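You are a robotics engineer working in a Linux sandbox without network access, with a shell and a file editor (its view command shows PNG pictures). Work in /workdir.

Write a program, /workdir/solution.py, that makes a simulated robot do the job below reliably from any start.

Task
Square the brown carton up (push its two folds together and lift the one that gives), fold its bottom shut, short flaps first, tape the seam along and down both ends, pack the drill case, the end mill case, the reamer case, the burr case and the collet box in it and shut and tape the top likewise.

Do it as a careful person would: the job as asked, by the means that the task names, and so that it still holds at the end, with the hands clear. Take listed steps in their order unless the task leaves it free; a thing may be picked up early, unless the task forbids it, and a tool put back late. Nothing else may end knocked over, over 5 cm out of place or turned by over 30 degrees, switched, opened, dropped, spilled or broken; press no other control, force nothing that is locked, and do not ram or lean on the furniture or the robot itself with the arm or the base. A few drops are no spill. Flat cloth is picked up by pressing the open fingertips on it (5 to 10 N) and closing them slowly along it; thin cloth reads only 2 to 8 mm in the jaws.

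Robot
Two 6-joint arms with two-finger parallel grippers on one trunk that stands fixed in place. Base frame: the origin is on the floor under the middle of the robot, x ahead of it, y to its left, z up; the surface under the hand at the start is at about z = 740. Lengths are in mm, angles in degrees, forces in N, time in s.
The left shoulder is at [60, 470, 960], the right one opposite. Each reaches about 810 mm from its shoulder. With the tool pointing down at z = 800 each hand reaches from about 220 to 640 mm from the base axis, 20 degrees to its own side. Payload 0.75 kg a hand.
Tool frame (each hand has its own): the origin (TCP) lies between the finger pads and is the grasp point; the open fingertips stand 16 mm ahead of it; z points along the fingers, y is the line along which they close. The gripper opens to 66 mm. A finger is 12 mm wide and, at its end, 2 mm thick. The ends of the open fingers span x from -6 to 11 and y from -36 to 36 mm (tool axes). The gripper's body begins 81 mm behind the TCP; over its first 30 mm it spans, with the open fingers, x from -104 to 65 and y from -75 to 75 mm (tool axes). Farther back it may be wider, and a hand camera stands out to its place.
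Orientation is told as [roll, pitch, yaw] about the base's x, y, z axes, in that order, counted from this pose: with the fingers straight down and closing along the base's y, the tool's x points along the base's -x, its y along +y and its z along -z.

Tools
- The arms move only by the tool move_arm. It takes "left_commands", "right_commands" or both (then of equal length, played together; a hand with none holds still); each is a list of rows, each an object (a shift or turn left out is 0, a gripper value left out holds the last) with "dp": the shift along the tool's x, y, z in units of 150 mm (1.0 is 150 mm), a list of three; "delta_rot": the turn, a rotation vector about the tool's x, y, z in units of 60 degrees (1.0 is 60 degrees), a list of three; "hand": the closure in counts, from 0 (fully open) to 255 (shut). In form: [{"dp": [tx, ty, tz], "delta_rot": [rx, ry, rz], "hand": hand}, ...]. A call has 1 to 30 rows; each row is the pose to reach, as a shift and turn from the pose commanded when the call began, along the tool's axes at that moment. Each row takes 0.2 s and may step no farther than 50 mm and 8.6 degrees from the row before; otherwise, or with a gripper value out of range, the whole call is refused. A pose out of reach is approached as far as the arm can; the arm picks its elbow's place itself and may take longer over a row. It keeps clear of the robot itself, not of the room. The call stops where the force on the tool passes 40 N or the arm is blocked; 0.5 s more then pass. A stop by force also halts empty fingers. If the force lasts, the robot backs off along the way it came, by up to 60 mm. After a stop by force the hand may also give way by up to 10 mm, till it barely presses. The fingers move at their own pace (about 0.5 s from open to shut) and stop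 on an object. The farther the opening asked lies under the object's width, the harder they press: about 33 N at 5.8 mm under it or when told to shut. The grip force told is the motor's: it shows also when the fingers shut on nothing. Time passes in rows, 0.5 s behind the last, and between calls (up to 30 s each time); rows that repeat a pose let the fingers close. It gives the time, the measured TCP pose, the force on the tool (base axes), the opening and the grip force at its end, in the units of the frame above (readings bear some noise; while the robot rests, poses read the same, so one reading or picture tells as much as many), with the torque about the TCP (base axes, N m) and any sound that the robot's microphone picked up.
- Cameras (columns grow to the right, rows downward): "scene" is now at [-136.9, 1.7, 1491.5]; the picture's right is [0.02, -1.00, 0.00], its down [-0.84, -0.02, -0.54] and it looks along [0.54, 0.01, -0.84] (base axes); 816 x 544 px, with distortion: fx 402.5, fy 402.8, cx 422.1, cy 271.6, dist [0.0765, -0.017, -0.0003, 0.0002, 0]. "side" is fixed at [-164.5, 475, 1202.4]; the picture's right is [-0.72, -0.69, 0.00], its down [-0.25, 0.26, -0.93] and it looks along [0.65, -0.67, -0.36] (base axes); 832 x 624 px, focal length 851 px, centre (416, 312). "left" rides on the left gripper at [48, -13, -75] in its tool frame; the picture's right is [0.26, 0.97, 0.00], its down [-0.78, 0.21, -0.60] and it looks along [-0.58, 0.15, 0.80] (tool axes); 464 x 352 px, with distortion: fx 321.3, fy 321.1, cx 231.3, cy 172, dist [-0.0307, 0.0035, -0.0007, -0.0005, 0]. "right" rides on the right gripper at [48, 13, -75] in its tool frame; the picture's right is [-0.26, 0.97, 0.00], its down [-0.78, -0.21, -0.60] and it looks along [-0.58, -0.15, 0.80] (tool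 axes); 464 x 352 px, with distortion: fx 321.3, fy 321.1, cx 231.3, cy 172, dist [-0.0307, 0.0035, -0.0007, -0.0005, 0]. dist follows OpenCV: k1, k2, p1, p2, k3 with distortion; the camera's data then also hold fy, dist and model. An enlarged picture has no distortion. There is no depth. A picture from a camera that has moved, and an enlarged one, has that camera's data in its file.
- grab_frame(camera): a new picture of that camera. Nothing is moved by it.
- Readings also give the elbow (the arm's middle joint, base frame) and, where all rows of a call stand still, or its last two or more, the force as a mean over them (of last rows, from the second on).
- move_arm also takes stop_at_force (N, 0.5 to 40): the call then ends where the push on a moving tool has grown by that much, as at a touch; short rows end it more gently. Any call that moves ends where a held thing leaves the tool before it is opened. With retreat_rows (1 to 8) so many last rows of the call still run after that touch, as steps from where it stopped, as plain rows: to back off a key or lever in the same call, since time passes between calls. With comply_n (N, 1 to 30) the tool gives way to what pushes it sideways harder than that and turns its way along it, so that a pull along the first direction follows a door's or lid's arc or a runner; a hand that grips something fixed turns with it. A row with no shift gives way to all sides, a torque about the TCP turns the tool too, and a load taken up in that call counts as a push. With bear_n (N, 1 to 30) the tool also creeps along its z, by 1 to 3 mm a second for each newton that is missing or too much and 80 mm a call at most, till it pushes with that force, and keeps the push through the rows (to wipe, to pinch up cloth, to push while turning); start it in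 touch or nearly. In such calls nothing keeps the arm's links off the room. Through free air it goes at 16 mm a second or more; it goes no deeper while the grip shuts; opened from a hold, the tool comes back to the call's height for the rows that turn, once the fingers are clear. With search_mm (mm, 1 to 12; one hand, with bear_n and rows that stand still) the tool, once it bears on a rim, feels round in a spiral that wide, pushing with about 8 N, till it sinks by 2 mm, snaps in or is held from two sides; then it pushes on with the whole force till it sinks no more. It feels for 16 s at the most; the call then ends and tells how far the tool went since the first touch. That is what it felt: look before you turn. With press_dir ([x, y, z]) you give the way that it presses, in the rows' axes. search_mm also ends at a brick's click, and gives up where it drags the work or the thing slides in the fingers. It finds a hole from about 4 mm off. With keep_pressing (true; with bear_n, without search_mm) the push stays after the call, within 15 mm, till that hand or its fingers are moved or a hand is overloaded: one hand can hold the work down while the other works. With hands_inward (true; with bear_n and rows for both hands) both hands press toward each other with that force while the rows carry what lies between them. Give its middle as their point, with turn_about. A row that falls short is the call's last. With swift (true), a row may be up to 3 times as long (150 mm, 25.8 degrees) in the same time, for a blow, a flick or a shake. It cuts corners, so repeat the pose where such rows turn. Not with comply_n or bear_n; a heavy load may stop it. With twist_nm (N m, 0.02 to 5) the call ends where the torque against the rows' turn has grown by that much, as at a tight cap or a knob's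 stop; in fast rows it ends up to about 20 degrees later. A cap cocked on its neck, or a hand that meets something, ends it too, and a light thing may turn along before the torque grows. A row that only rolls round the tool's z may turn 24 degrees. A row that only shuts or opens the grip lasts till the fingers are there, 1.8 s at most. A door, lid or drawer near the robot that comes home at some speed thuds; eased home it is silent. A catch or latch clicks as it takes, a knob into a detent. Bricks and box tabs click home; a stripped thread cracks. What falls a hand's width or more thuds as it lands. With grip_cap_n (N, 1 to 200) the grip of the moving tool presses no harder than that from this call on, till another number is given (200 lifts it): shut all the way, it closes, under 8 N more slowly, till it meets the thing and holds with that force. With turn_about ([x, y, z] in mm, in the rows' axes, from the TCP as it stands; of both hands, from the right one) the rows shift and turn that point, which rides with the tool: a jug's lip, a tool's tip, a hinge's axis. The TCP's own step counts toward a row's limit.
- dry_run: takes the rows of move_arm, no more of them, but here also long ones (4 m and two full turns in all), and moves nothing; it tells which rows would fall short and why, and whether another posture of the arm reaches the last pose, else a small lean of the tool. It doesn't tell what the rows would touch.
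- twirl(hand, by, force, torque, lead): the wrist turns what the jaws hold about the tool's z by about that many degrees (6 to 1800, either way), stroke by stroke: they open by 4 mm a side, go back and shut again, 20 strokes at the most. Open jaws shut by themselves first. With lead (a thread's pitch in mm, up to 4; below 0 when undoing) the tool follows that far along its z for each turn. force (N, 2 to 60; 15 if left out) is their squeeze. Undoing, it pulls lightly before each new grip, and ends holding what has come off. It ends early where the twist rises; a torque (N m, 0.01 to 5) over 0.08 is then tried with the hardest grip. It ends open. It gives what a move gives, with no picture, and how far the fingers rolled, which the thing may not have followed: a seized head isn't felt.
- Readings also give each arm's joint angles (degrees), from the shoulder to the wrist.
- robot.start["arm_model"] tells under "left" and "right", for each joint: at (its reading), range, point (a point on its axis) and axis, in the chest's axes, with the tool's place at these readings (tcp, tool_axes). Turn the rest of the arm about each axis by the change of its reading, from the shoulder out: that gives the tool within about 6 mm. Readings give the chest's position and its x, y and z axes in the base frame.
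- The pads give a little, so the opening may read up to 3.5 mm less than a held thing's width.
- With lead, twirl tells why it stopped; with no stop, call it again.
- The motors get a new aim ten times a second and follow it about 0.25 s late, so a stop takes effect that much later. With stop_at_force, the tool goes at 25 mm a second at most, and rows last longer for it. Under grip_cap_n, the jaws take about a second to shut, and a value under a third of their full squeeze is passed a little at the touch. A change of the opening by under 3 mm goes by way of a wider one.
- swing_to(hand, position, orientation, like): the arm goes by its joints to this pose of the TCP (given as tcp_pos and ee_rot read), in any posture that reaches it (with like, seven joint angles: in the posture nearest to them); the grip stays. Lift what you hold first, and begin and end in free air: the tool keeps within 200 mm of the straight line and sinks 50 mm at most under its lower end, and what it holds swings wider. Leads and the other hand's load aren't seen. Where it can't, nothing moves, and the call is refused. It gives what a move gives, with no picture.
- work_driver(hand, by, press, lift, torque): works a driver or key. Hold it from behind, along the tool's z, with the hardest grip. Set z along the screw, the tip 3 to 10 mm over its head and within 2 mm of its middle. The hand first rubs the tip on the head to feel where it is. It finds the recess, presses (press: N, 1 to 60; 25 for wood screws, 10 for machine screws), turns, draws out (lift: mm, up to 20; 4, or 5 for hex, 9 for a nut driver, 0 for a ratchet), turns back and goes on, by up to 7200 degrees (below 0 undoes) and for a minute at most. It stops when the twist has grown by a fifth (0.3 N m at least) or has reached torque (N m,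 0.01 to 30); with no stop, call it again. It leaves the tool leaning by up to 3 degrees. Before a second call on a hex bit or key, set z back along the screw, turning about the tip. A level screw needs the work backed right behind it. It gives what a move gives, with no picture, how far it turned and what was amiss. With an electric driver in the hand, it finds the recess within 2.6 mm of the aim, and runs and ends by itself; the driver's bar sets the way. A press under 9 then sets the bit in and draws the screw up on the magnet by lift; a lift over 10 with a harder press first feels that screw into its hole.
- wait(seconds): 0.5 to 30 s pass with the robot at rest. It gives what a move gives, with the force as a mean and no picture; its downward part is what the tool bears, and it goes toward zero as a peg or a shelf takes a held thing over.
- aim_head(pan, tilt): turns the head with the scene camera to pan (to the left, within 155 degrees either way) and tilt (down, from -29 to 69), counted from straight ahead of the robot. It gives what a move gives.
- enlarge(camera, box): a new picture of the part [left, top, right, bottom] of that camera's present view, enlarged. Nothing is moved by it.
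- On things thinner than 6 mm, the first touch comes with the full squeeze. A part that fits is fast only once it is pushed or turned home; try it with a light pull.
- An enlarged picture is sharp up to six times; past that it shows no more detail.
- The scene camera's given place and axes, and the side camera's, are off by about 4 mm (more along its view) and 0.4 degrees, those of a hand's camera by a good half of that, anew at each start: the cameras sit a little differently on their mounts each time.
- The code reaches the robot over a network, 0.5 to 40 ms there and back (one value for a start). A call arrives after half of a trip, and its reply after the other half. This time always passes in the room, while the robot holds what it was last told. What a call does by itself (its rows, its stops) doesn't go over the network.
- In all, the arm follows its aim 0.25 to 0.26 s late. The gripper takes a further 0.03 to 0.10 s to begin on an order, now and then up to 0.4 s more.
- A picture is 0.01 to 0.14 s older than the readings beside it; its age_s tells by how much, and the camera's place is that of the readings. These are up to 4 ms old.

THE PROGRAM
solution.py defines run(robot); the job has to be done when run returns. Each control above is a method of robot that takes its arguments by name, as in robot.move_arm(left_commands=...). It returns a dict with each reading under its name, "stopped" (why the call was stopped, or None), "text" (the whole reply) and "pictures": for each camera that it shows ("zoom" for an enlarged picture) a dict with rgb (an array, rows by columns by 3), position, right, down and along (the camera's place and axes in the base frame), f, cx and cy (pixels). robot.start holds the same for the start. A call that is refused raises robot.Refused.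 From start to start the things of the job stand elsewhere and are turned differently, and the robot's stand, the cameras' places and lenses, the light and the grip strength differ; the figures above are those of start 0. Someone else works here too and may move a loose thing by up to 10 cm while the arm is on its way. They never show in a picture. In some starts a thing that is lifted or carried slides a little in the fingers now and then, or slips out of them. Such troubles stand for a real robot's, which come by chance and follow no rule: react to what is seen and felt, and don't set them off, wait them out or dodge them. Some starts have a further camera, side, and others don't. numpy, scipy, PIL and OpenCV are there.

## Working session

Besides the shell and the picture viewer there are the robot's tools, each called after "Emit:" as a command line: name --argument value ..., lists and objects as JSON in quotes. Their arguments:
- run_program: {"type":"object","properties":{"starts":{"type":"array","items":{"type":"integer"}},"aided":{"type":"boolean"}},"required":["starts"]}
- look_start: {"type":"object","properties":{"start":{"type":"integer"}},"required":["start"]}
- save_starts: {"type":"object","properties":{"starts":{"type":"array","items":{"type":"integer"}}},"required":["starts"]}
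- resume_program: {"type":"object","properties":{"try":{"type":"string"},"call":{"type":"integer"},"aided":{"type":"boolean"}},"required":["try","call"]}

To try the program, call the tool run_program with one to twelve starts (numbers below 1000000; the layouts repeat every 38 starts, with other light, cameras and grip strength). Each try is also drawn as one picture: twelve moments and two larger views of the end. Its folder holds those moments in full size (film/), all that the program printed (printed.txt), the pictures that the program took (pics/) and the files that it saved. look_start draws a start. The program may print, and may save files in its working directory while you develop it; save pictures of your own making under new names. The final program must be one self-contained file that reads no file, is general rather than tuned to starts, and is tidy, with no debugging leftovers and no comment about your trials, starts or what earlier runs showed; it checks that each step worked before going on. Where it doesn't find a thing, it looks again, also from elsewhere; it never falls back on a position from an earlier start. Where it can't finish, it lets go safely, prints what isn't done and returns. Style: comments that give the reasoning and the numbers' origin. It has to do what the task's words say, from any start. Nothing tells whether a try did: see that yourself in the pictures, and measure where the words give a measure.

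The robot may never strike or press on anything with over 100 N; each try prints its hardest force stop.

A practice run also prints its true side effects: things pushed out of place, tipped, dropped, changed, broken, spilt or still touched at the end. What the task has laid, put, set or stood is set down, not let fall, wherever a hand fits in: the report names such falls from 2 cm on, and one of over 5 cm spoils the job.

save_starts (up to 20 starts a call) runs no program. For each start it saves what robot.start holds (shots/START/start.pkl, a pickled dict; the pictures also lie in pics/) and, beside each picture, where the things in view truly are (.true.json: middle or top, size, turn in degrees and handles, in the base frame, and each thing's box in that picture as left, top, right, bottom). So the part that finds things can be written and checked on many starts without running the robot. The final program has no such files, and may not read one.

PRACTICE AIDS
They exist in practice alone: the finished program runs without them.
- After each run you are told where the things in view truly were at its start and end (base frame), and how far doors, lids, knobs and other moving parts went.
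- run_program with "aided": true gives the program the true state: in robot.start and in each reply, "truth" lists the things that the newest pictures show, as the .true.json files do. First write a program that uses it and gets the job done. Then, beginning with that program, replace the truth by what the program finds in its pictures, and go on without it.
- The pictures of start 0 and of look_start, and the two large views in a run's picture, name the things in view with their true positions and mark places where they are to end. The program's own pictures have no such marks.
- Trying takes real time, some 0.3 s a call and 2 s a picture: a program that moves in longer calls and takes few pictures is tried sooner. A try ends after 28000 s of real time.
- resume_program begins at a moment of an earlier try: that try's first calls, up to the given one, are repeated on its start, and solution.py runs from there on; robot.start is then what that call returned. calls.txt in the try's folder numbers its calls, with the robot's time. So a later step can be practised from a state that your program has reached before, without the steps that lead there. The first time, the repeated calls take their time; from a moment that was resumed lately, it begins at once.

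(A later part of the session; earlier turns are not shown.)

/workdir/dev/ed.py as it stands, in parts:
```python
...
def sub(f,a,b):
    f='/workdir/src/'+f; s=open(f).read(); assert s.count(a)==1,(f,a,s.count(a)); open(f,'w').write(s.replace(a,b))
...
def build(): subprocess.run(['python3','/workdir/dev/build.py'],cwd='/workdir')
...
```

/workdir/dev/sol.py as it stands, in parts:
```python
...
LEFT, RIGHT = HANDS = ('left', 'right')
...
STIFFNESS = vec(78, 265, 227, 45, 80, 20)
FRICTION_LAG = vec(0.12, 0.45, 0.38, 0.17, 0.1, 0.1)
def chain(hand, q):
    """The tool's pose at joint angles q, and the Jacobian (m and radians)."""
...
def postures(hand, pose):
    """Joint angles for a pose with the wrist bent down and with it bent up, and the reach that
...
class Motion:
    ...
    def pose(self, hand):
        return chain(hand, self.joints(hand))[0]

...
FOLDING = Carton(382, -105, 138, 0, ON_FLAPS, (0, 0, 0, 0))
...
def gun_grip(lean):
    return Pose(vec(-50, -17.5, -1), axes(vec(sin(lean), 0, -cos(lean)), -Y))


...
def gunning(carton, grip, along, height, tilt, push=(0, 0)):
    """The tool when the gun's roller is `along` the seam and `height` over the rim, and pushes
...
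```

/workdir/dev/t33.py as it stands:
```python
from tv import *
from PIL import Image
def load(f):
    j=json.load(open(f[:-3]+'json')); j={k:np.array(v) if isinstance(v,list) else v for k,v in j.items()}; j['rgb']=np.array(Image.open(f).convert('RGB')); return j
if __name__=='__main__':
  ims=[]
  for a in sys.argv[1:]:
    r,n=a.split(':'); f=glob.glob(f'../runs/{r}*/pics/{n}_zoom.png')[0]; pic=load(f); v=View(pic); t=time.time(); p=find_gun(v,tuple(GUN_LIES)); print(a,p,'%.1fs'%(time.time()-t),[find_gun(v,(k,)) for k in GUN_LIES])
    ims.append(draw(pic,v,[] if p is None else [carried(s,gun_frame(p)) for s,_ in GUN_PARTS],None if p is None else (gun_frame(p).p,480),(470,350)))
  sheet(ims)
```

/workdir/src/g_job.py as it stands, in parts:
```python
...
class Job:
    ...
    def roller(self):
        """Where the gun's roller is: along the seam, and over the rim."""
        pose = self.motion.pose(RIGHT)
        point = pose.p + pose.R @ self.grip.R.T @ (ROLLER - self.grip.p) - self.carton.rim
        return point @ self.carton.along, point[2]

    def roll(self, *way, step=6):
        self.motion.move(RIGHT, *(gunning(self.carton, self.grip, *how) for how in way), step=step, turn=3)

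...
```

```bash
cd /workdir/dev; diff ../bak/091/g_job.py ../src/g_job.py; cat x4.py; for r in 092 093 094 095 096; do for d in ../runs/${r}_*; do echo == $d; grep -n "read \[" $d/log.txt | tail -14 | cut -c1-170; grep -i "trouble" $d/log.txt | tail -1; done; done
```

```text
484,486c484,486
<         left end. The roller's radius is 14 mm. The tape sticks only where the roller bears on
<         it, so the push turns slowly round each edge. It snaps at a gap, but also where it meets
<         another strip down an end. Tells whether the strip stayed whole from edge to edge."""
---
>         left end. The roller's radius is 14 mm. The tape sticks where the roller bears on it with
>         2 N, and the joints' friction takes up to 3 N more. It snaps at a gap, but also where it
>         meets another strip down an end. Tells whether it stayed whole from edge to edge."""
516,518c516,518
<         # The far edge is felt: the roller drops over it. Wrist and jaws have given 8 mm that the
<         # joints do not read; with any more the roller would leap off, and the tape not stick again.
<         level = self.roller()[1] + 8
---
>         # The far edge is felt too: the roller leaps off it, by the play in wrist and jaws. The tape
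>         # bridges about 35 mm, so the roller is brought back up before it bears on the end.
>         level = self.roller()[1]
520,521c520,521
<             self.roll((along, level, 208, (3, -8)))
<             if self.roller()[1] < level - 13:
---
>             self.roll((along, level + 3, 208, (3, -8)))
>             if self.roller()[1] < level - 8:
525c525,527
<         self.roll(*((along, level - down, 208, (push, -8)) for down, push in ((4, 1), (8, -1), (12, -3.5))), step=3)
---
>         self.roll((along + 8, level - 13, 208), (along, level - 13, 208, (-7, 0)), step=3)
>         along = self.roller()[0]
>         self.roll((along, level - 22, 208, (-7, -2)), step=3)
527c529
<         self.roll((along, level - 60, 208, (-3.5, -6)), step=3)
---
>         self.roll((along, level - 50, 208, (-7, -2)), step=3)
from harness import *
def gl(spy,job):
    roll=Job.roll
    def f(self,*way,**k):
        h=self.motion.heard; self.motion.heard=''; roll(self,*way,**k); hd=self.motion.heard; self.motion.heard=h+hd
        c=self.carton; self.eyes.view(c.rim+way[-1][0]*c.along+40*Z,380); t=truegun(spy,job); F=lambda v:vec(v@c.along,v@c.across,v[2]); b=boxpose(spy.now)
        w=way[-1]; tl=t and (np.degrees(np.arctan2(t[1][2,0],t[1][:,0]@c.along))%360,np.degrees(np.arcsin(t[1][:,0]@c.across)))
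        print(f'[{spy.n}]',np.array([*w[:3],*(w[3] if len(w)>3 else ())],float),'read',np.array(self.roller()),'true',t and F(t[0]+t[1]@ROLLER-c.rim),t and np.array(tl),'F',F(np.array(self.motion.reading['right_ft_force'])).round(),'w',self.motion.opening(RIGHT),b and F(b[0]-c.rim+48*Z)[:1],hd.replace('heard:',''))
    Job.roll=f
    job_spy.append(spy)
job_spy=[]
def mark(job,tag):
    spy=job.motion.robot; job.motion.robot=None; pickle.dump((spy.n,job,spy.truth),open(f'{tag}.pkl','wb')); job.motion.robot=spy; print(f'[{spy.n}] saved {tag}')
class Stop(Exception): pass
def upto(job):
    roll=Job.roll
    def f(self,*way,**k):
        roll(self,*way,**k)
        if way[-1][2]==208: raise Stop
    Job.roll=f
    try: job.tape()
    except Stop: pass
    Job.roll=roll; mark(job,'far')
def drop_edge(self,push=(3,-8),pitch=4):
    level=self.roller()[1]+8
    for along in range(69,140,pitch):
        self.roll((along,level,208,push))
        if self.roller()[1]<level-13: break
    return along,level
def finish(self):
    along,height=self.roller()
    self.roll((along+10,height,222),(along+45,height+5,250)); self.roll((150,60,255),step=20); self.roll((0,70,275),(-130,40,280),step=20)
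    self.eyes.view(self.carton.rim,400)
def e1(self):
    upto(self); along,level=drop_edge(self)
    for down,push in ((4,1),(8,-1),(12,-3.5),(16,-3.5),(20,-5),(24,-6.5),(28,-8),(32,-8),(24,-8),(16,-8),(8,-8),(20,-8),(40,-8),(60,-8)): self.roll((along,level-down,208,(push,-6)),step=3)
    finish(self)
def e2(self,up=4,P=-6.5):
    level=self.roller()[1]
    for along in range(69,140,4):
        self.roll((along,level+4,208,(3,-8)))
        if self.roller()[1]<level-6: break
    self.roll((along+8,level+up,208),step=3)
    self.roll((along,level+up,208,(P/2,0)),step=3)
    self.roll((along,level+up,208,(P,0)),step=3)
    along=self.roller()[0]
    for down in (10,20,30,40,48): self.roll((along,level-down,208,(P,-2.5)),step=3)
    finish(self)
import sol
ERR=[0,0,0]
g0=sol.gunning
def gun2(carton,grip,along,height,tilt,push=(0,0)):
    P=g0(carton,grip,along,height,tilt,push); c=carton.rim+along*carton.along+height*Z; T=rot(carton.along,ERR[0])@rot(Z,ERR[2])
    return Pose(c+T@(P.p-c)+ERR[1]*carton.across,T@P.R,P.push)
sol.gunning=gun2
def e3(self,tests):
    self.carry_gun(gunning(self.carton,self.grip,*BEFORE_END)); self.roll(BEFORE_END,step=20); self.look_at_grip(); self.roll((-150,45,280),step=20); self.motion.settle(RIGHT)
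    for e,F in tests:
        ERR[:]=e; print('--',e,F); r=Job.roll.__closure__[0].cell_contents if Job.roll.__closure__ else Job.roll
        self.motion.heard=''
        self.roll((-90,30,278),(-90,14,278),(-90,14,278,(0,-F)),(-30,14,278,(3,-F))); self.roll((-30,40,278),(-130,45,278),(-90,40,278),step=20)
== ../runs/092_start101
== [264] TROUBLE t=606 cpu=100 heard 
== ../runs/092_start102
34:[237] [ 73.    9.8 208. ] read [82.1  1.4] true [70.6  5.3 12.1] w 22.2 box [-2.5  1.7 -0.2]
35:[239] [ 77.    9.8 208. ] read [86.1  1.3] true [73.8  3.3 14.1] w 22.2 box [-2.5  1.7 -0.2]
36:[241] [ 81.    9.8 208. ] read [88.8  1.2] true [77.7  2.9 12. ] w 22.2 box [-2.5  1.7 -0.2]
37:[243] [ 85.    9.8 208. ] read [94.   1.8] true [82.   4.6 12.1] w 22.2 box [-2.5  1.7 -0.2]
38:[245] [ 89.    9.8 208. ] read [97.9  1.1] true [87.1  3.5 12. ] w 22.3 box [-2.3  1.8 -0.2]
39:[247] [ 93.    9.8 208. ] read [103.8   1.4] true [89.9  3.1 14.4] w 22.3 box [-2.3  1.8 -0.2]
40:[249] [ 97.    9.8 208. ] read [107.6   0.9] true [95.3  1.6 12.2] w 22.3 box [-2.3  1.8 -0.2]
41:[251] [101.    9.8 208. ] read [116.2  -0.7] true [115.    7.1  -0.8] w 22.3 box [-2.5  1.7 -0.2]
42:[253] [105.    9.8 208. ] read [122.5 -10.3] true [118.8   7.7  -9.9] w 22.1 box [-2.4  1.8 -0.2]
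43:[255] [105.   -2.2 208. ] read [110.8 -20.1] true [113.6   7.8 -29. ] w 22.3 box [-2.5  1.7 -0.2]
44:[257] [105.  -50.2 208. ] read [107.5 -60.6] true [113.4   5.3 -73.1] w 22.2 box [-2.5  1.7 -0.2]
45:[259] [152.5 -55.6 250. ] read [145.8 -63.1] true [158.    0.6 -64.9] w 22.2 box [-2.5  1.7 -0.2]
46:[261] [150.  60. 255.] read [142.6  58.7] true [153.9  -2.   58.7] w 22.2 box [-2.5  1.7 -0.2]
49:[263] [-130.   40.  280.] read [-134.1   37.7] true [-133.5    2.8   37.1] w 22.2 box [-2.5  1.7 -0.2]
== [278] TROUBLE t=560 cpu=91 heard eard: rip, rip, ripheard: ripheard: ripheard: ripheard: snap
== ../runs/093_start102
29:[261] [105.   -6.8 208.   -3.5  -6. ] read [107.8 -19.1] true [113.3   5.4 -32.4] [213.6   0.7] F [-1.  5. -4.] w 22.6 [-2.7] 
30:[263] [105.  -10.8 208.   -5.   -6. ] read [105.8 -25.2] true [112.6   4.1 -40.1] [214.7   0.7] F [-0.  5. -3.] w 23.0 [-2.7]  rip
31:[265] [105.  -14.8 208.   -6.5  -6. ] read [105.5 -25. ] true [112.6   4.1 -41.1] [214.7   0.7] F [ 4.  3. -2.] w 23.0 [-2.7] 
32:[267] [105.  -18.8 208.   -8.   -6. ] read [105.5 -29.7] true [114.2   3.9 -47.3] [215.5   0.9] F [ 8. -1. -2.] w 23.0 [-2.7] 
33:[269] [105.  -22.8 208.   -8.   -6. ] read [105.  -33.6] true [113.6   4.5 -50.3] [215.5   0.8] F [ 8. -1. -0.] w 23.0 [-2.8] 
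34:[271] [105.  -14.8 208.   -8.   -6. ] read [104.8 -28.9] true [112.2   3.  -43.4] [214.9   0.8] F [ 4.  2. -8.] w 23.0 [-2.9] 
35:[273] [105.   -6.8 208.   -8.   -6. ] read [104.7 -24.5] true [111.9   4.  -39.2] [214.8   1.3] F [ 4.  2. -8.] w 23.1 [-3.] 
36:[275] [105.    1.2 208.   -8.   -6. ] read [105.1 -17.7] true [112.8   2.5 -33.4] [214.9   0.9] F [ 6.  0. -8.] w 23.1 [-3.1]  rip
37:[277] [105.  -10.8 208.   -8.   -6. ] read [104.3 -23.5] true [112.8   4.9 -39.2] [214.8   1.3] F [11. -3. -2.] w 23.1 [-3.3]  rip
38:[279] [105.  -30.8 208.   -8.   -6. ] read [105.  -39.3] true [113.1   4.1 -55.4] [214.9   0.9] F [ 7.  0. -0.] w 23.1 [-3.3] 
39:[281] [105.  -50.8 208.   -8.   -6. ] read [104.6 -59.2] true [113.6   4.2 -76.3] [215.5   0.8] F [ 8. -2. -1.] w 23.1 [-3.3] 
40:[283] [149.6 -54.2 250. ] read [140.  -61.6] true [155.7   0.6 -65.7] [254.9   0.6] F [ 6. -9. -3.] w 22.8 [-3.3] 
42:[285] [150.  60. 255.] read [141.3  56.3] true [154.5   0.2  54.9] [260.    0.2] F [-3.  9. -9.] w 22.8 [-3.3]  snap
43:[287] [-130.   40.  280.] read [-132.9   37.6] true [-129.6    5.5   36.9] [283.3   0.4] F [  7.   9. -10.] w 22.1 [-3.3] 
== ../runs/094_start102
8:[249] [ 97.    5.2 208.    3.   -8. ] read [106.4  -2.5] true [93.9 25.3 13.5] [202.9   4.1] F [-8.  6.  0.] w 22.7 [-2.6] 
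9:[251] [101.    5.2 208.    3.   -8. ] read [109.5  -2.6] true [97.8 23.9 13.7] [202.8   3.7] F [-8.  7.  0.] w 22.7 [-2.6] 
10:[253] [105.    5.2 208.    3.   -8. ] read [121.8 -16.7] true [121.2  26.1 -17.2] [211.1   3.9] F [-7.  8. -5.] w 21.8 [-2.6] 
11:[255] [113.    5.2 208. ] read [110.6   8.2] true [109.1  20.    9.2] [208.    3.9] F [-8.  8. -5.] w 21.8 [-2.6] 
12:[257] [105.    5.2 208.   -3.2   0. ] read [95. 10.] true [93.9 22.9  9.9] [206.    5.4] F [10. -8. -3.] w 21.8 [-3.9] 
13:[259] [105.    5.2 208.   -6.5   0. ] read [88.1 10.6] true [87.5 23.3  9.9] [206.    6.2] F [ 14. -10.  -3.] w 21.8 [-7.3] 
14:[261] [ 88.1  -8.8 208.   -6.5  -2.5] read [86.3  7.4] true [83.7 23.9 10.2] [204.2   4.6] F [17. -8.  4.] w 21.8 [-9.2] 
15:[263] [ 88.1 -18.8 208.   -6.5  -2.5] read [86.7  4.3] true [82.4 25.9  9.6] [202.9   5.2] F [13. -3.  9.] w 21.9 [-10.] 
16:[265] [ 88.1 -28.8 208.   -6.5  -2.5] read [86.  -2.7] true [77.7 26.3  9.8] [199.8   5.4] F [12. -2.  8.] w 22.5 [-11.7] 
17:[267] [ 88.1 -38.8 208.   -6.5  -2.5] read [83.8 -9.9] true [73.3 29.3 10. ] [196.8   5.9] F [11. -1.  9.] w 22.8 [-13.8] 
18:[269] [ 88.1 -46.8 208.   -6.5  -2.5] read [ 84.7 -13.6] true [72.5 28.   9.8] [195.    5.6] F [13. -2. 10.] w 23.6 [-13.8] 
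19:[271] [129.7  -8.6 250. ] read [121.8 -17.5] true [122.2  44.7  -9.5] [249.5  12.3] F [ 4. -6. -3.] w 21.8 [-13.9] 
20:[273] [150.  60. 255.] read [142.2  58.1] true [142.4  44.3  66. ] [255.6  12.1] F [ -3.   9. -10.] w 21.8 [-13.9] 
21:[275] [-130.   40.  280.] read [-132.8   37.8] true [-139.3   51.    44.1] [280.8  12.2] F [  6.   9. -11.] w 21.8 [-13.8] 
== ../runs/095_start102
1:[203] [-160.   15.  282.] read [-162.    24.4] true [-168.6   -7.4   15.1] [281.8  -3.6] F [ 7.  9. -9.] w 21.7 [-2.9] 
3:[206] [-150.   45.  280.] read [-155.6   52.5] true [-162.6    3.4   50.2] [279.8   0. ] F [ 1.  2. -5.] w 21.7 [-2.9] 
5:[210] [-30.  14. 278.   3.  -8.] read [-16.    9.4] true [-11.   14.3  15.3] [283.8  12.2] F [-5. -9.  9.] w 22.2 [-2.9]  rip, rip, rip
sol.Trouble: the right hand cannot reach [ 489. -137. 1176.]
== ../runs/096_start102
14:[222] [-30.  14. 278.   3.  -8.] read [-17.4  11.6] true [-15.2  23.5  13.7] [283.1   1.6] F [-4. -6.  8.] w 22.1 [-2.9] 
15:[224] [-90.  40. 278.] read [-89.3  30.4] true [-89.   22.9  31. ] [281.1   2.5] F [-6. -9.  1.] w 22.1 [-2.9] 
17:[226] [-30.  14. 278.   3.  -8.] read [-15.6  10.7] true [-12.3  12.3  14.2] [283.9  -4.5] F [-5. -5.  8.] w 22.4 [-2.9]  rip, rip, rip
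19:[228] [-90.  40. 278.] read [-86.9  31.1] true [-89.2  13.6  30.9] [280.9  -4.3] F [-5. -9. -1.] w 22.1 [-2.9]  snap
21:[230] [-30.  14. 278.   3.  -8.] read [-17.4  10.1] true [-12.7  13.9  14.7] [283.8   7.9] F [-4. -8.  9.] w 22.4 [-2.7]  rip, rip, rip
23:[232] [-90.  40. 278.] read [-90.9  30.8] true [-88.4  10.1  32.7] [281.6   7.9] F [ -7. -14.   3.] w 22.3 [-2.9]  snap
25:[234] [-30.  14. 278.   3.  -8.] read [-18.2  10.9] true [-17.   -8.6  13. ] [282.6   1.3] F [-4. -6.  8.] w 22.3 [-2.7]  rip, rip, rip
27:[236] [-90.  40. 278.] read [-89.4  30. ] true [-88.5  -6.9  30.4] [281.4   2. ] F [ -7. -12.   1.] w 22.2 [-2.7]  snap
29:[238] [-30.  14. 278.   3.  -1.] read [-13.9  11. ] true [-13.    3.5  13. ] [282.6   1.4] F [-4. -8.  2.] w 22.2 [-2.7]  rip
30:[240] [-90.  40. 278.] read [-89.2  31.1] true [-88.7   4.8  32.1] [281.3   1.2] F [ -7. -11.   1.] w 22.2 [-2.7] 
32:[242] [-30.   14.  278.    3.   -2.5] read [-14.   11.4] true [-12.5   5.1  13.7] [283.1   1.7] F [-4. -7.  2.] w 22.2 [-2.7]  rip, rip, rip
34:[244] [-90.  40. 278.] read [-89.9  30.2] true [-90.9   5.8  30.7] [280.9   1.6] F [ -7. -11.   2.] w 22.2 [-2.7]  snap
36:[246] [-30.  14. 278.   3.  -4.] read [-15.4  11.5] true [-14.7   5.4  13. ] [282.6   1.3] F [-4. -8.  5.] w 22.2 [-2.7]  rip, rip, rip
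38:[248] [-90.  40. 278.] read [-88.7  30.9] true [-87.6   7.2  32.4] [281.4   2. ] F [ -6. -11.   2.] w 22.2 [-2.7]  snap
```

```bash
cd /workdir/src; cat b_arms.py; grep -n "def gunning" -A22 e_paths.py
```

```text
# ---------------------------------------------------------------------------------------------
# Moving

# Waist, shoulder and elbow at rest: the wrist is 500 mm over the table and out at the side, so
# the hand may turn any way there, and it hides none of the work from the head's camera.
REST = {LEFT: vec(18, -15, 100, 0, 85, 0), RIGHT: vec(-10, -15, 100, 0, 85, 0)}


def by_hand(pairs):
    """Pairs of (left pose, right pose) as each hand's path."""
    return dict(zip(HANDS, zip(*pairs)))


class Arm:
    """What has been asked of one arm, and how to ask so that it gets there."""

    def __init__(self, hand):
        self.hand = hand
        self.zero = np.zeros(6)             # true joint angles less the read ones
        self.load = (0.0, NONE)             # weight in the hand, and its middle in the tool's axes

    def restart(self, q):
        """Take the place where the arm is as its goal: at the beginning, and after a stop."""
        self.goal, self.q = chain(self.hand, q)[0], q
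        self.bias, self.drag = np.zeros(6), np.zeros(6)
        self.sent, self.guessed = self.command(self.q, NONE), True

    def command(self, q, push):
        """The pose to command so that the soft joints come to rest at q, exerting `push`."""
        self.drag = np.clip(self.drag + (q - self.q) / 0.15, -1, 1)
        self.q = q
        pose, J = chain(self.hand, q)
        weight, middle = self.load
        wrench = np.r_[push, NONE][:6] + np.r_[weight * Z, np.cross(pose.R @ middle / 1000, weight * Z)]
        give = np.degrees(J.T @ wrench / STIFFNESS)
        aim = q - self.zero - droop(q, J) + FRICTION_LAG * self.drag + self.bias + give
        return chain(self.hand, aim)[0]


class Motion:
    """Moves of one or both hands. Arguments named `paths`, `poses` or `jaws` map hands to theirs."""

    def __init__(self, robot):
        self.robot, self.reading, self.heard = robot, robot.start, ''
        self.arms = {hand: Arm(hand) for hand in HANDS}
        self.restart()

    def call(self, name, **arguments):
        try:
            reply = getattr(self.robot, name)(**arguments)
        except self.robot.Refused as refusal:
            raise Trouble(f'{name} was refused: {refusal}') from None
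        if 'left_tcp_pos' in reply:
            self.reading = reply
        self.heard += ''.join(line for line in reply['text'].splitlines() if 'heard' in line)
        return reply

    def act(self, name, **arguments):
        """A call that moves."""
        try:
            reply = self.call(name, **arguments)
            if reply['stopped'] or 'out of reach' in reply['text']:
                raise Trouble(reply['stopped'] or 'a pose was out of reach')
        except Trouble:
            self.restart()
            raise

    def restart(self):
        for hand, arm in self.arms.items():
            arm.restart(self.joints(hand))

    def joints(self, hand):
        """The true joint angles. The third of the seven readings is a dummy."""
        return np.delete(self.reading[hand + '_joint angles'], 2) + self.arms[hand].zero

    def pose(self, hand):
        return chain(hand, self.joints(hand))[0]

    def set_zero(self, hand, zero):
        arm = self.arms[hand]
        arm.q, arm.zero = arm.q + zero - arm.zero, zero
        arm.goal = chain(hand, arm.q)[0]

    def opening(self, hand):
        return self.reading[hand + '_gripper_width']

    def goal(self, hand):
        return self.arms[hand].goal

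    def lag(self, hand):
        return self.goal(hand).p - self.pose(hand).p

    def send(self, rows, jaws=None, **options):
        """Play rows of (joint angles, push), at most 30 a call and less than half a turn."""
        commands = {hand: [] for hand in rows}
        last = [self.arms[hand].sent for hand in rows]
        for row in zip(*rows.values()):
            poses = [self.arms[hand].command(*wish) for hand, wish in zip(rows, row)]
            count = max(between(a, b, 49, 8.5) for a, b in zip(last, poses))    # a row's limits
            for hand, a, b in zip(rows, last, poses):
                commands[hand] += blend(a, b, count)
            last = poses
        while any(commands.values()):
            count = 0
            for row in zip(*(commands[hand][:30] for hand in rows)):
                if count and any(np.linalg.norm(turn_between(self.arms[hand].sent.R, pose.R)) > 160
                                 for hand, pose in zip(rows, row)):
                    break
                count += 1
            arguments = {}
            for hand in rows:
                origin = self.arms[hand].sent
                grip = {'hand': round(255 * (1 - min(jaws[hand], 66) / 66))} if hand in (jaws or ()) else {}
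                arguments[hand + '_commands'] = [
                    {'dp': (origin.R.T @ (pose.p - origin.p) / 150).tolist(),
                     'delta_rot': (turn_between(origin.R, pose.R) / 60).tolist(), **grip}
                    for pose in commands[hand][:count]]
            self.act('move_arm', **arguments, **options)
            for hand in rows:
                self.arms[hand].sent, commands[hand] = commands[hand][count - 1], commands[hand][count:]

    def follow(self, paths, step=30, turn=6, jaws=None, **options):
        """Move in straight lines through lists of poses, at `step` mm and `turn` degrees a row.
        A push changes by 1.5 N a row at most, since it stands for a shift of some millimetres."""
        rows = {hand: [] for hand in paths}
        last = {hand: self.goal(hand) for hand in paths}
        q = {hand: self.arms[hand].q for hand in paths}
        for poses in zip(*paths.values()):
            count = max(max(between(last[hand], pose, step, turn),
                            int(np.linalg.norm(pose.push[:3] - last[hand].push[:3]) / 1.5) + 1)
                        for hand, pose in zip(paths, poses))
            for hand, pose in zip(paths, poses):
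                for row in blend(last[hand], pose, count):
                    following, spare = nearest_posture(hand, row, q[hand])
                    if spare < 0 or np.abs(following - q[hand]).max() > 40:
                        raise Trouble(f'the {hand} hand cannot reach {np.round(row.p)}')
                    q[hand] = following
                    rows[hand].append((following, row.push))
                last[hand] = pose
        for hand in paths:
            self.arms[hand].goal = last[hand]
        self.send(rows, jaws, **options)

    def move(self, hand, *poses, jaw=None, **options):
        self.follow({hand: poses}, jaws=None if jaw is None else {hand: jaw}, **options)

    def both(self, *pairs, **options):
        self.follow(by_hand(pairs), **options)

    def grip(self, jaws, **options):
        self.follow({hand: [self.goal(hand)] * 2 for hand in jaws}, jaws=jaws, **options)

    def pinch(self, jaws, force):
        """Set the jaws on card, which springs in them; the robot may take that for a loss and stop."""
        for _ in range(3):
            try:
                return self.grip(jaws, grip_cap_n=force)
            except Trouble as trouble:
                if 'left the tool' not in str(trouble):
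                    raise

    def bend(self, poses, angles, pushes):
        """Take both hands through the pairs poses(angle, pushes) against a resistance that is not
        known. A hand that trails lacks as much push as its joints have given, and gets most of it."""
        for angle in angles:
            for _ in range(3):
                pair = poses(angle, pushes)
                self.both(pair, step=8)
                trails, gives = [], []
                for hand, pose in zip(HANDS, pair):
                    lever = unit(pose.push) @ chain(hand, self.arms[hand].q)[1][:3]
                    trails.append(self.lag(hand) @ unit(pose.push))
                    gives.append(1000 * np.sum(lever ** 2 / STIFFNESS))
                pushes = np.clip(pushes + 0.7 * np.divide(trails, np.maximum(gives, 1.5)), 1, 18)
                if max(trails) < 6:
                    break
        return pushes

    def trim(self, *hands):
        """In free air: take what the joints now miss their goal by into all later commands."""
        for hand in hands:
            arm = self.arms[hand]
            arm.bias = arm.bias + arm.q - self.joints(hand)

    def glide(self, routes, jaws=None):
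        """Move by the joints through lists of joint angles; the hand that is done first waits."""
        rows = {}
        for hand, route in routes.items():
            q, rows[hand] = self.arms[hand].q, []
            for target in route:
                poses = [chain(hand, q + k * (target - q))[0] for k in np.linspace(0, 1, 9)]
                count = max(int(np.abs(target - q).max() / 8) + 1,
                            *(between(a, b, 40 / 8, 7.5 / 8) for a, b in zip(poses, poses[1:])))
                rows[hand] += [(angles, NONE) for angles in np.linspace(q, target, count + 1)[1:]]
                q = target
        count = max(map(len, rows.values()))
        for hand, row in rows.items():
            row += row[-1:] * (count - len(row))
            self.arms[hand].goal = chain(hand, row[-1][0])[0]
        self.send(rows, jaws)
        for hand in routes:
            if np.abs(self.joints(hand) - self.arms[hand].q).max() > 25:
                self.restart()
                raise Trouble(f'the {hand} arm took another posture than the one asked for')

    def folded(self, hand):
        """The arm drawn back and up in its own plane."""
        q = self.arms[hand].q
        return np.r_[q[0], REST[hand][1:3], q[3:]]

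    def rest(self, *hands, jaws=None):
        """Draw the arms back to their rest, leaving the wrists as they are."""
        self.glide({hand: [self.folded(hand), np.r_[REST[hand][:3], self.arms[hand].q[3:]]]
                    for hand in hands}, jaws)

    def swing(self, hand, q):
        """swing_to takes the wrist through its singularity. It also names a pose outright, whereas
        rows count from the last command, which after a stop is only guessed."""
        arm = self.arms[hand]
        arm.bias, arm.guessed = np.zeros(6), False
        arm.goal, arm.sent = chain(hand, q)[0], arm.command(q, NONE)
        turn = Rotation.from_matrix(arm.sent.R @ DOWN.T).as_euler('xyz', degrees=True)
        self.act('swing_to', hand=hand, position=arm.sent.p.tolist(), orientation=turn.tolist(),
                 like=np.insert(q, 2, 0).tolist())

    def travel(self, targets, jaws=None):
        """Go to joint angles by way of the rest, where the wrist has room to turn."""
        def resting(hand, bend):
            q = self.arms[hand].q
            return np.r_[REST[hand][:3], q[3], bend, q[5]]

        bends = {hand: self.arms[hand].q[4] for hand in targets}
        routes = {hand: [self.folded(hand), resting(hand, np.copysign(max(abs(bend), 30), bend))]
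                  for hand, bend in bends.items()}
        swings = [hand for hand in targets if bends[hand] * targets[hand][4] < 0 or self.arms[hand].guessed]
        if swings:
            self.glide({hand: [route[0], resting(hand, np.copysign(30, bends[hand]))]
                        for hand, route in routes.items()}, jaws)
            for hand in swings:
                self.swing(hand, resting(hand, np.copysign(30, targets[hand][4])))
            routes = {hand: [] for hand in targets}
        for hand, target in targets.items():
            arm = REST[hand][:3]
            routes[hand] += [np.r_[arm, target[3:]], np.r_[target[0], arm[1:], target[3:]], target]
        self.glide(routes, jaws)

    def begin(self, paths, jaws=None):
        """Travel to the first poses of paths, in the postures that can follow them best."""
        targets = {}
        for hand, poses in paths.items():
            options = [(margin(hand, poses, q), q) for q in postures(hand, poses[0])[0]]
            spare, targets[hand] = max(options, key=lambda option: min(option[0], 12) + (option[1][4] > 0))
            if spare < 0:
                raise Trouble(f'the {hand} hand cannot work at {np.round(poses[-1].p)}')
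        self.travel(targets, jaws)
        self.trim(*paths)

    def settle(self, *hands):
        """In free air: take up what the joints miss their goal by."""
        self.trim(*hands)
        self.follow({hand: [self.goal(hand)] for hand in hands})

    def lift(self, hand, by, **options):
        self.move(hand, shifted(self.goal(hand), by), **options)

    def back_out(self, hand):
        """From wherever a hand is: back along its fingers and up, as far as it reaches."""
        pose = self.goal(hand)
        back = shifted(pose, -20 * pose.R[:, 2])
        rise = max(0, TABLE + 210 - tip_of(back)[2])
        for share in (1, 0.6, 0.3):
            path = [Pose(pose.p, pose.R), *lifting(hand, back, max(45, share * rise))]
            if margin(hand, path, self.arms[hand].q) > 0 and postures(hand, path[-1])[1] > 25:
                self.move(hand, *path, step=15)
                break
        self.rest(hand)
185:def gunning(carton, grip, along, height, tilt, push=(0, 0)):
186-    """The tool when the gun's roller is `along` the seam and `height` over the rim, and pushes
187-    along and up. The handle points at the roller in the direction `tilt`: 270 is straight down."""
188-    frame = np.column_stack([carton.along * cos(angle) + Z * sin(angle) for angle in (tilt, tilt - 90)]
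189-                            + [carton.across])
190-    lever, force = frame @ (ROLLER - grip.p), push[0] * carton.along + push[1] * Z
191-    return Pose(carton.rim + along * carton.along + height * Z - lever, frame @ grip.R,
192-                np.r_[force, np.cross(lever / 1000, force)])
193-
194-
195-# ---------------------------------------------------------------------------------------------
196-# Where the hands go with the cases
197-
198-# Each case lies across the carton. Its place along and across, and the height of what it rests
199-# on: only flat cases lie at the ends, where the short flaps have to be bent down to stay shut.
200-# Then its tilt while it is put in, and the fingers' lean and place ahead of its middle: with
201-# these the gripper's rail, camera and mount pass the walls and flaps by 13 mm or more.
202-Slot = namedtuple('Slot', 'along across rest tilt lean ahead')
203-SLOTS = {'drill case': Slot(-56, -8, 0, 26, 18, 26), 'end mill case': Slot(56, -8, 0, -26, 18, 26),
204-         'reamer case': Slot(0, -5, 0, 0, 12, 24), 'burr case': Slot(0, 22, 26, 0, 6, 22),
205-         'collet box': Slot(0, -46, 26, 0, 18, 0)}
206-
207-# A way to hold a case: the turn from the case's length to the way in which the fingers lean,
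```

```bash
cd /workdir/dev; cat > t40.py <<'EOF'
from sol import *
import sol
np.set_printoptions(precision=2,suppress=True)
for c in (FOLDING,FOLDING._replace(height=FOLDING.height)):
  for along,h,tilt in ((105,0,208),(-116,0,282),(0,14,276),(65,14,208)):
    g=gun_grip(50); P=gunning(c,g,along,h,tilt)
    q=postures(RIGHT,P)[0][0]; pose,J=chain(RIGHT,q)
    lever=(c.rim+along*c.along+h*Z-pose.p)/1000
    Jr=J[:3]+np.cross(J[3:].T,lever).T
    C=1000*(Jr/STIFFNESS)@Jr.T
    B=np.array([c.along,c.across,Z]); C=B@C@B.T
    w,v=np.linalg.eigh(C[np.ix_([0,2],[0,2])])
    print(along,h,tilt,q,'\n',C,'\n eig',w,v.T,'\n joint levers',(B@Jr).T*1000)
  break
print(STIFFNESS,FRICTION_LAG)
EOF
python3 t40.py; sed -n 1,80p harness.py | head -120
```

```text
105 0 208 [ 96.    40.45  58.44 -68.5   90.92  28.77] 
 [[ 4.17  0.21 -1.08]
 [ 0.21  2.13 -0.89]
 [-1.08 -0.89  3.14]] 
 eig [2.46 4.85] [[-0.53 -0.85]
 [-0.85  0.53]] 
 joint levers [[ 486.71  109.94    0.  ]
 [ -35.67   32.12 -407.4 ]
 [-176.38  158.84 -167.1 ]
 [ 106.53  184.87 -284.63]
 [-187.65  291.96   88.84]
 [  76.88  -25.28  -99.4 ]]
-116 0 282 [ 17.09  11.5   78.45  31.91  62.03 -34.65] 
 [[ 6.19 -0.91  0.81]
 [-0.91  2.28 -1.34]
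 [ 0.81 -1.34  2.08]] 
 eig [1.92 6.35] [[ 0.19 -0.98]
 [-0.98 -0.19]] 
 joint levers [[ 486.71 -111.06    0.  ]
 [  24.66   41.18 -474.64]
 [ 169.52  283.16 -356.05]
 [ 283.54 -169.56  154.71]
 [ 211.3   295.62  -47.66]
 [ 116.74  -25.28   46.5 ]]
0 14 276 [ 37.91   0.93  87.85  13.88  52.95 -12.44] 
 [[ 6.4  -0.1   0.64]
 [-0.1   2.04 -1.29]
 [ 0.64 -1.29  2.01]] 
 eig [1.92 6.49] [[ 0.14 -0.99]
 [-0.99 -0.14]] 
 joint levers [[ 486.71    4.94    0.  ]
 [   5.96   33.47 -478.31]
 [  58.34  327.84 -413.45]
 [ 336.76  -57.98   90.11]
 [  86.61  341.18 -110.67]
 [ 120.96  -25.28   34.04]]
65 14 208 [ 92.97  33.09  68.76 -69.07  87.07  30.45] 
 [[ 4.18 -0.04 -1.12]
 [-0.04  2.08 -0.93]
 [-1.12 -0.93  3.19]] 
 eig [2.46 4.9 ] [[-0.54 -0.84]
 [-0.84  0.54]] 
 joint levers [[ 486.71   69.94    0.  ]
 [ -24.03   24.05 -393.75]
 [-178.51  178.68 -179.68]
 [ 106.03  191.42 -288.23]
 [-190.73  286.43   97.19]
 [  76.88  -25.28  -99.4 ]]
[ 78. 265. 227.  45.  80.  20.] [0.12 0.45 0.38 0.17 0.1  0.1 ]
"""dev only: logs truth, counts calls, saves checkpoints"""
import glob,sys,os,pickle,contextlib,traceback,time; sys.path.insert(0,'/workdir/dev')
import sol
from sol import *
np.set_printoptions(precision=1,suppress=True,linewidth=220)
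class Spy:
    def __init__(s,robot,n=0,start=None):
        s.r=robot; s.n=n; s.start=start or robot.start; s.Refused=robot.Refused; s.now={}; s.truth={}; s.clock=0; s.watch=None; s.pics=[]; s.q=None
    def __getattr__(s,name):
        def f(**k):
            s.n+=1; r=getattr(s.r,name)(**k); s.clock=r.get('clock',s.clock)
            if r.get('truth') and r.get('pictures'):
                t=r['truth']; s.now={x['name']:x for x in (t['things'] if isinstance(t,dict) else t)}; s.truth.update(s.now)
            if 'left_tcp_pos' in r: s.q={h:np.delete(r[h+'_joint angles'],2) for h in HANDS}
            if name=='enlarge': s.pics.append((s.n,{a:b for a,b in r['pictures']['zoom'].items() if a!='rgb'},dict(s.now),s.q))
            odd=[l for l in r['text'].split('\n') if 'heard' in l or 'reach' in l]
            if r.get('stopped') or any(set(l.replace(',','').split())-{'heard:','rip'} for l in odd): print(f'  [{s.n}] NOTE',' | '.join(odd)[:120],r.get('stopped') and r['stopped'][:100])
            if name=='move_arm' and s.watch: s.watch(r)
            return r
        return f
def angles(T):
    o={k.replace('brown carton ',''):v['now'] for k,v in T.items() if 'now' in v}; c=T.get('brown carton',{})
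    return f"T {c.get('centre')} {c.get('yaw')} {c.get('tilt')} "+' '.join(''.join(w[0] for w in k.split())+'=%g'%v for k,v in sorted(o.items()))
def boxpose(now):
    T={k.replace('brown carton','').strip():v for k,v in now.items() if k.startswith('brown')}
    th=[T[k]['now'] for k in ('left wall','right wall') if k in T]+[180-T[k]['now'] for k in ('back wall',) if k in T]
    th=th[0] if th else 90; d=vec(cos(th),0,sin(th)); e=vec(-sin(th),0,cos(th))
    W={'front':-75*d-2*Z,'back':75*d+2*Z,'left':-100*X+2*e,'right':100*X-2*e}; P=[];Q=[]
    for k,v in T.items():
        w=k.split()
        if k=='': P.append(W['front']);Q.append(v['centre'])
        elif w[-1]=='wall': P.append(W[w[0]]);Q.append(v['centre'])
        elif w[-1]=='flap': P.append(W[w[0]]+Y*(48 if w[0] in('front','back') else 45)*(1 if w[1]=='top' else -1));Q.append(v['pivot'])
    if len(P)<3: return None
    P=np.array(P,float);Q=np.array(Q,float); R=Rotation.align_vectors(Q-Q.mean(0),P-P.mean(0))[0].as_matrix()
    return Q.mean(0)-R@P.mean(0),R,th
def logged(fn):
    def run(robot):
        with open('log.txt','w',buffering=1) as f, contextlib.redirect_stdout(f):
            spy=Spy(robot)
            try: fn(spy)
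            except Exception: traceback.print_exc(file=f)
            pickle.dump(spy.pics,open('pics.pkl','wb'))
    return run
def report(spy,job,tag):
    v=job.eyes.view(vec(420,-60,800),620); b=boxpose(spy.now); print(f'== [{spy.n}] {tag} t={spy.clock:.0f} cpu={time.process_time():.0f} heard',job.motion.heard[-60:]); job.motion.heard=''
    print('   ',angles(spy.now)[2:]); 
    if b: print('    true',b[0],'yaw %.1f'%azimuth(b[1][:,0]),'up',b[1][:,1],'th',b[2],'| seen',np.array([*job.carton[:5],*job.carton.flaps]) if job.carton else job.lying if job.lying is not None else job.flat)
def save(spy,job,i):
    r=job.motion.robot; job.motion.robot=None; pickle.dump((spy.n,i,job,spy.truth),open(f'ck{i}.pkl','wb')); job.motion.robot=r
def staged(resume=None,last=99,hook=None,tries=2):
    @logged
    def run(spy):
        i=0
        if resume:
            spy.n,i,job,spy.truth=pickle.load(open(glob.glob('/workdir/runs/'+resume)[0],'rb')); job.motion.robot=spy; i+=1; [a.__dict__.setdefault('guessed',True) for a in job.motion.arms.values()]
        else: job=Job(spy)
        if hook: hook(spy,job)
        notes(spy,job,tries)
        for i,(words,*step) in list(enumerate(job.steps()))[i:last+1]:
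            if not job.attempt(words,*step): report(spy,job,'FAILED'); return
            report(spy,job,f'{i} {words}'); save(spy,job,i)
    return run
def peek(spy,job,tag='',width=450):
    c=job.carton; m=job.motion; job.eyes.view(c.rim,width); b=boxpose(spy.now); F=lambda v:vec(v@c.along,v@c.across,v[2])
    A=angles(spy.now).split(); A=[a for a in A if '=' in a and 'w=' not in a]
    print(f'[{spy.n}] {tag}',' '.join(A),'box',b and F(b[0]-c.rim+48*Z),b and '%.0f'%wrap(azimuth(b[1][:,0])-c.yaw,180),b and '%.0f'%np.degrees(np.arccos(min(1,abs(b[1][2,1])))),'lag',*[F(m.lag(h)) for h in HANDS],'F',*['%.0f'%np.linalg.norm(m.goal(h).push[:3]) for h in HANDS])
def stepwise(spy,job,when=lambda k:k.get('step',30)<=8):
    m=job.motion; follow=Motion.follow
    def f(self,paths,**k):
        if not when(k): return follow(self,paths,**k)
        for row in zip(*paths.values()): follow(self,{h:[p] for h,p in zip(paths,row)},**k); peek(spy,job)
    Motion.follow=f
def truegun(spy,job):
    g=spy.now.get('blue tape gun')
    if not g: return None
    P=job.motion.pose(RIGHT); G=P.R@job.grip.R.T; C=vec(*g['centre'])
    a=unit(G@vec(-93,-17.5,0)); d=unit(vec(*g['handles'][0])-C); return C,Rotation.from_rotvec(np.cross(a,d)).as_matrix()@G
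def gunlog(spy,job):
    roll=Job.roll
```

```bash
cd /workdir/dev; python3 - <<'EOF'
from ed import *
sub('g_job.py','''        self.roll((along + 8, level - 13, 208), (along, level - 13, 208, (-7, 0)), step=3)
        along = self.roller()[0]
        self.roll((along, level - 22, 208, (-7, -2)), step=3)
        whole = 'snap' not in motion.heard
        self.roll((along, level - 50, 208, (-7, -2)), step=3)
''','''        for down in range(1, 30, 4):
            if self.roller()[1] < level - 16:
                break
            self.roll((along, level - down, 208, (3, -8)))
        for _ in range(2):
            self.roll((self.roller()[0], level - 18, 208, (-7, 0)), step=3)
        whole = 'snap' not in motion.heard
        self.roll((self.roller()[0], level - 50, 208, (-7, -2)), step=3)
        whole = whole and self.roller()[1] < level - 30
''')
build()
EOF
cat ed.py; cat ../solution.py
```

```text
import subprocess
def sub(f,a,b):
    f='/workdir/src/'+f; s=open(f).read(); assert s.count(a)==1,(f,a,s.count(a)); open(f,'w').write(s.replace(a,b))
def between(f,a,b,new):
    """replace from marker a up to (not including) marker b"""
    f='/workdir/src/'+f; s=open(f).read(); assert s.count(a)==1,(f,a,s.count(a)); i=s.index(a); j=s.index(b,i+1) if b else len(s); open(f,'w').write(s[:i]+new+s[j:])
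def build(): subprocess.run(['python3','/workdir/dev/build.py'],cwd='/workdir')
def dev(line): open('/workdir/solution.py','w').write("import sys; sys.path.insert(0,'/workdir/dev')\nfrom harness import *\n"+line+'\n')
import sys; sys.path.insert(0,'/workdir/dev')
from harness import *
from x4 import *
run=within_ck('092_start102/tape.pkl',lambda j:(j.tape(),j.return_gun(),j.check_tape()),gl)
```

Emit:
resume_program --try "092_start102" --call 199 --aided true

```text
start 102: the program ran to its end; ended at 579 s after 84 calls; force stops 0; side effects: none; picture: runs/098_start102/film.png
truly, at the start (base frame, mm): brown carton middle [468.0, -145.0, 742.0], turned -90.0 degrees; drill case middle [639.0, 294.0, 751.0], turned -131.0 degrees; brown carton inside top [426.0, -145.0, 818.0], turned -90.0 degrees; end mill case middle [322.0, 185.0, 752.0], turned 55.0 degrees; reamer case middle [502.0, 189.0, 753.0], turned 175.0 degrees; burr case middle [587.0, 71.0, 750.0], turned 131.0 degrees; collet box middle [451.0, 97.0, 764.0], turned -91.0 degrees; brown carton left bottom flap middle [386.0, -119.0, 748.0], turned to 0.0 degrees (shut 90.0, open 0.0); brown carton front bottom flap middle [382.0, -145.0, 742.0], turned to 0.0 degrees (shut 90.0, open 0.0); brown carton left wall middle [468.0, -120.0, 748.0], turned to 2.0 degrees (shut 90.0, open 0.0); brown carton back bottom flap middle [381.0, -294.0, 751.0], turned to 0.0 degrees (shut 90.0, open 0.0); brown carton right bottom flap middle [384.0, -320.0, 744.0], turned to -0.0 degrees (shut 90.0, open 0.0); brown carton back wall middle [467.0, -295.0, 751.0], turned to 178.0 degrees (shut 90.0, open 0.0); brown carton left top flap middle [551.0, -120.0, 748.0], turned to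 0.0 degrees (shut 90.0, open 0.0); brown carton right wall middle [467.0, -320.0, 744.0], turned to 2.0 degrees (shut 90.0, open 0.0); brown carton front top flap middle [554.0, -146.0, 742.0], turned to 0.0 degrees (shut 90.0, open 0.0)
truly, at the end (base frame, mm): brown carton middle [342.0, -162.0, 864.0], turned -35.0 degrees; drill case middle [639.0, 294.0, 751.0], turned -131.0 degrees; brown carton inside top [387.0, -99.0, 906.0], turned -35.0 degrees; end mill case middle [322.0, 185.0, 752.0], turned 55.0 degrees; reamer case middle [502.0, 189.0, 753.0], turned 175.0 degrees; burr case middle [482.0, 298.0, 750.0], turned -92.0 degrees; collet box middle [561.0, 340.0, 764.0], turned 89.0 degrees; brown carton front bottom flap middle [364.0, -131.0, 912.0], turned to 90.3 degrees (shut 90.0, open 0.0); brown carton right bottom flap middle [440.0, -137.0, 905.0], turned to 94.3 degrees (shut 90.0, open 0.0); blue tape gun middle [439.0, -537.0, 769.0], turned 15.0 degrees; brown carton right wall middle [471.0, -159.0, 864.0], turned to 89.1 degrees (shut 90.0, open 0.0); brown carton back bottom flap middle [411.0, -69.0, 912.0], turned to 90.5 degrees (shut 90.0, open 0.0); brown carton back wall middle [433.0, -38.0, 864.0], turned to 90.9 degrees (shut 90.0, open 0.0); brown carton left bottom flap middle [335.0, -63.0, 906.0], turned to 92.8 degrees (shut 90.0, open 0.0); brown carton front top flap middle [342.0, -162.0, 778.0], turned to 0.1 degrees (shut 90.0, open 0.0); brown carton left wall middle [305.0, -41.0, 864.0], turned to 89.1 degrees (shut 90.0, open 0.0)
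truly, parts that move: brown carton left bottom flap turns from 90 (shut) to 0 (open) degrees: 0 at the start, 0 to 94.3 on the way, 92.8 at the end; brown carton front bottom flap turns from 90 (shut) to 0 (open) degrees: 0 at the start, 0 to 90.6 on the way, 90.3 at the end; brown carton left wall turns from 90 (shut) to 0 (open) degrees: 2 at the start, 2 to 89.1 on the way, 89.1 at the end; brown carton back bottom flap turns from 90 (shut) to 0 (open) degrees: 0 at the start, 0 to 90.6 on the way, 90.5 at the end; brown carton right bottom flap turns from 90 (shut) to 0 (open) degrees: -0 at the start, -0 to 94.3 on the way, 94.3 at the end; brown carton back wall turns from 90 (shut) to 0 (open) degrees: 178 at the start, 90.9 to 178 on the way, 90.9 at the end; brown carton left top flap turns from 90 (shut) to 0 (open) degrees: 0 at the start, 0 to 0 on the way, 0 at the end; brown carton right wall turns from 90 (shut) to 0 (open) degrees: 2 at the start, 2 to 89.1 on the way, 89.1 at the end
```

```bash
cd /workdir/dev; tail -22 ../runs/098_start102/log.txt | cut -c1-180; python3 t36.py ../runs/098_start102; cat t36.py
```

```text
[253] [101.    4.9 208.    3.   -8. ] read [119.9 -12.8] true [115.5   8.1 -13.2] [211.7   0.7] F [ 1. -1. -2.] w 21.9 [-2.6] 
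[255] [119.9 -12.1 208.   -7.    0. ] read [107.7  -0.6] true [113.9  -2.9 -14.2] [212.9  -0. ] F [-3.  7. -5.] w 22.6 [-2.6]  rip
[257] [107.7 -12.1 208.   -7.    0. ] read [105.5  -7.2] true [113.   -0.6 -24.1] [213.4   0.1] F [16. -8. -5.] w 23.2 [-2.6]  rip
[259] [105.5 -44.1 208.   -7.   -2. ] read [103.5 -34.1] true [114.3   0.5 -52.3] [214.9  -0.1] F [ 8.  1. -0.] w 23.5 [-2.9]  rip
[261] [148.5 -29.1 250. ] read [141.1 -29.3] true [157.9   1.  -32.6] [255.7   0.4] F [ 5. -9. -2.] w 23.0 [-2.9] 
  [262] NOTE heard: snap None
[263] [150.  60. 255.] read [142.6  62.3] true [158.1   1.2  59.3] [261.   0.] F [-1.  5. -8.] w 23.0 [-3.]  snap
  [263] strip whole True
[265] [-130.   40.  280.] read [-134.    44.4] true [-136.4    6.1   41.9] [281.1   0.3] F [  7.   9. -10.] w 22.0 [-2.9] 
Traceback (most recent call last):
  File "/workdir/dev/harness.py", line 178, in run
    try: fn(job)
         ~~^^^^^
  File "solution.py", line 4, in <lambda>
    run=within_ck('092_start102/tape.pkl',lambda j:(j.tape(),j.return_gun(),j.check_tape()),gl)
                                                                            ~~~~~~~~~~~~^^
  File "/workdir/dev/sol.py", line 2254, in check_tape
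    raise Trouble('the tape does not run down the right end')
sol.Trouble: the tape does not run down the right end
== [283] END t=578 cpu=15 heard eard: ripheard: ripheard: ripheard: ripheard: ripheard: snap
    [342.0, -162.0, 864.0] -35.0 90 bbf=90.5 bw=90.9 fbf=90.3 ftf=0.1 lbf=92.8 lw=89.1 rbf=94.3 rw=89.1
    true [ 387.6 -100.   863.8] yaw -35.4 up [ 0. -0. -1.] th 89.1 | seen [388.  -95.9 145.   -1.2 912.   90.   90.   90.   90. ]
from t33 import *
# zoom pictures of a run whose width is about 400 mm round the rim (tape checks)
ims=[]
for r in sys.argv[1:]:
    n=0
    for f in sorted(glob.glob(f'../runs/{r}/pics/*_zoom.png')):
        j=json.load(open(f[:-3]+'json'))
        if j['position'][2]<1400: continue
        v=View(load(f)); w=v.shape[1]/v.scale(vec(382,-105,912))
        if 380<w<425 and abs(v.point(np.array(v.shape[::-1])/2,912)[1]+105)<50 and n<3:
            im=cv2.resize(load(f)['rgb'],(600,400)); cv2.putText(im,r+' '+f[-12:-9],(5,20),0,.6,(255,0,255),2); ims.append(im); n+=1
sheet(ims)
```

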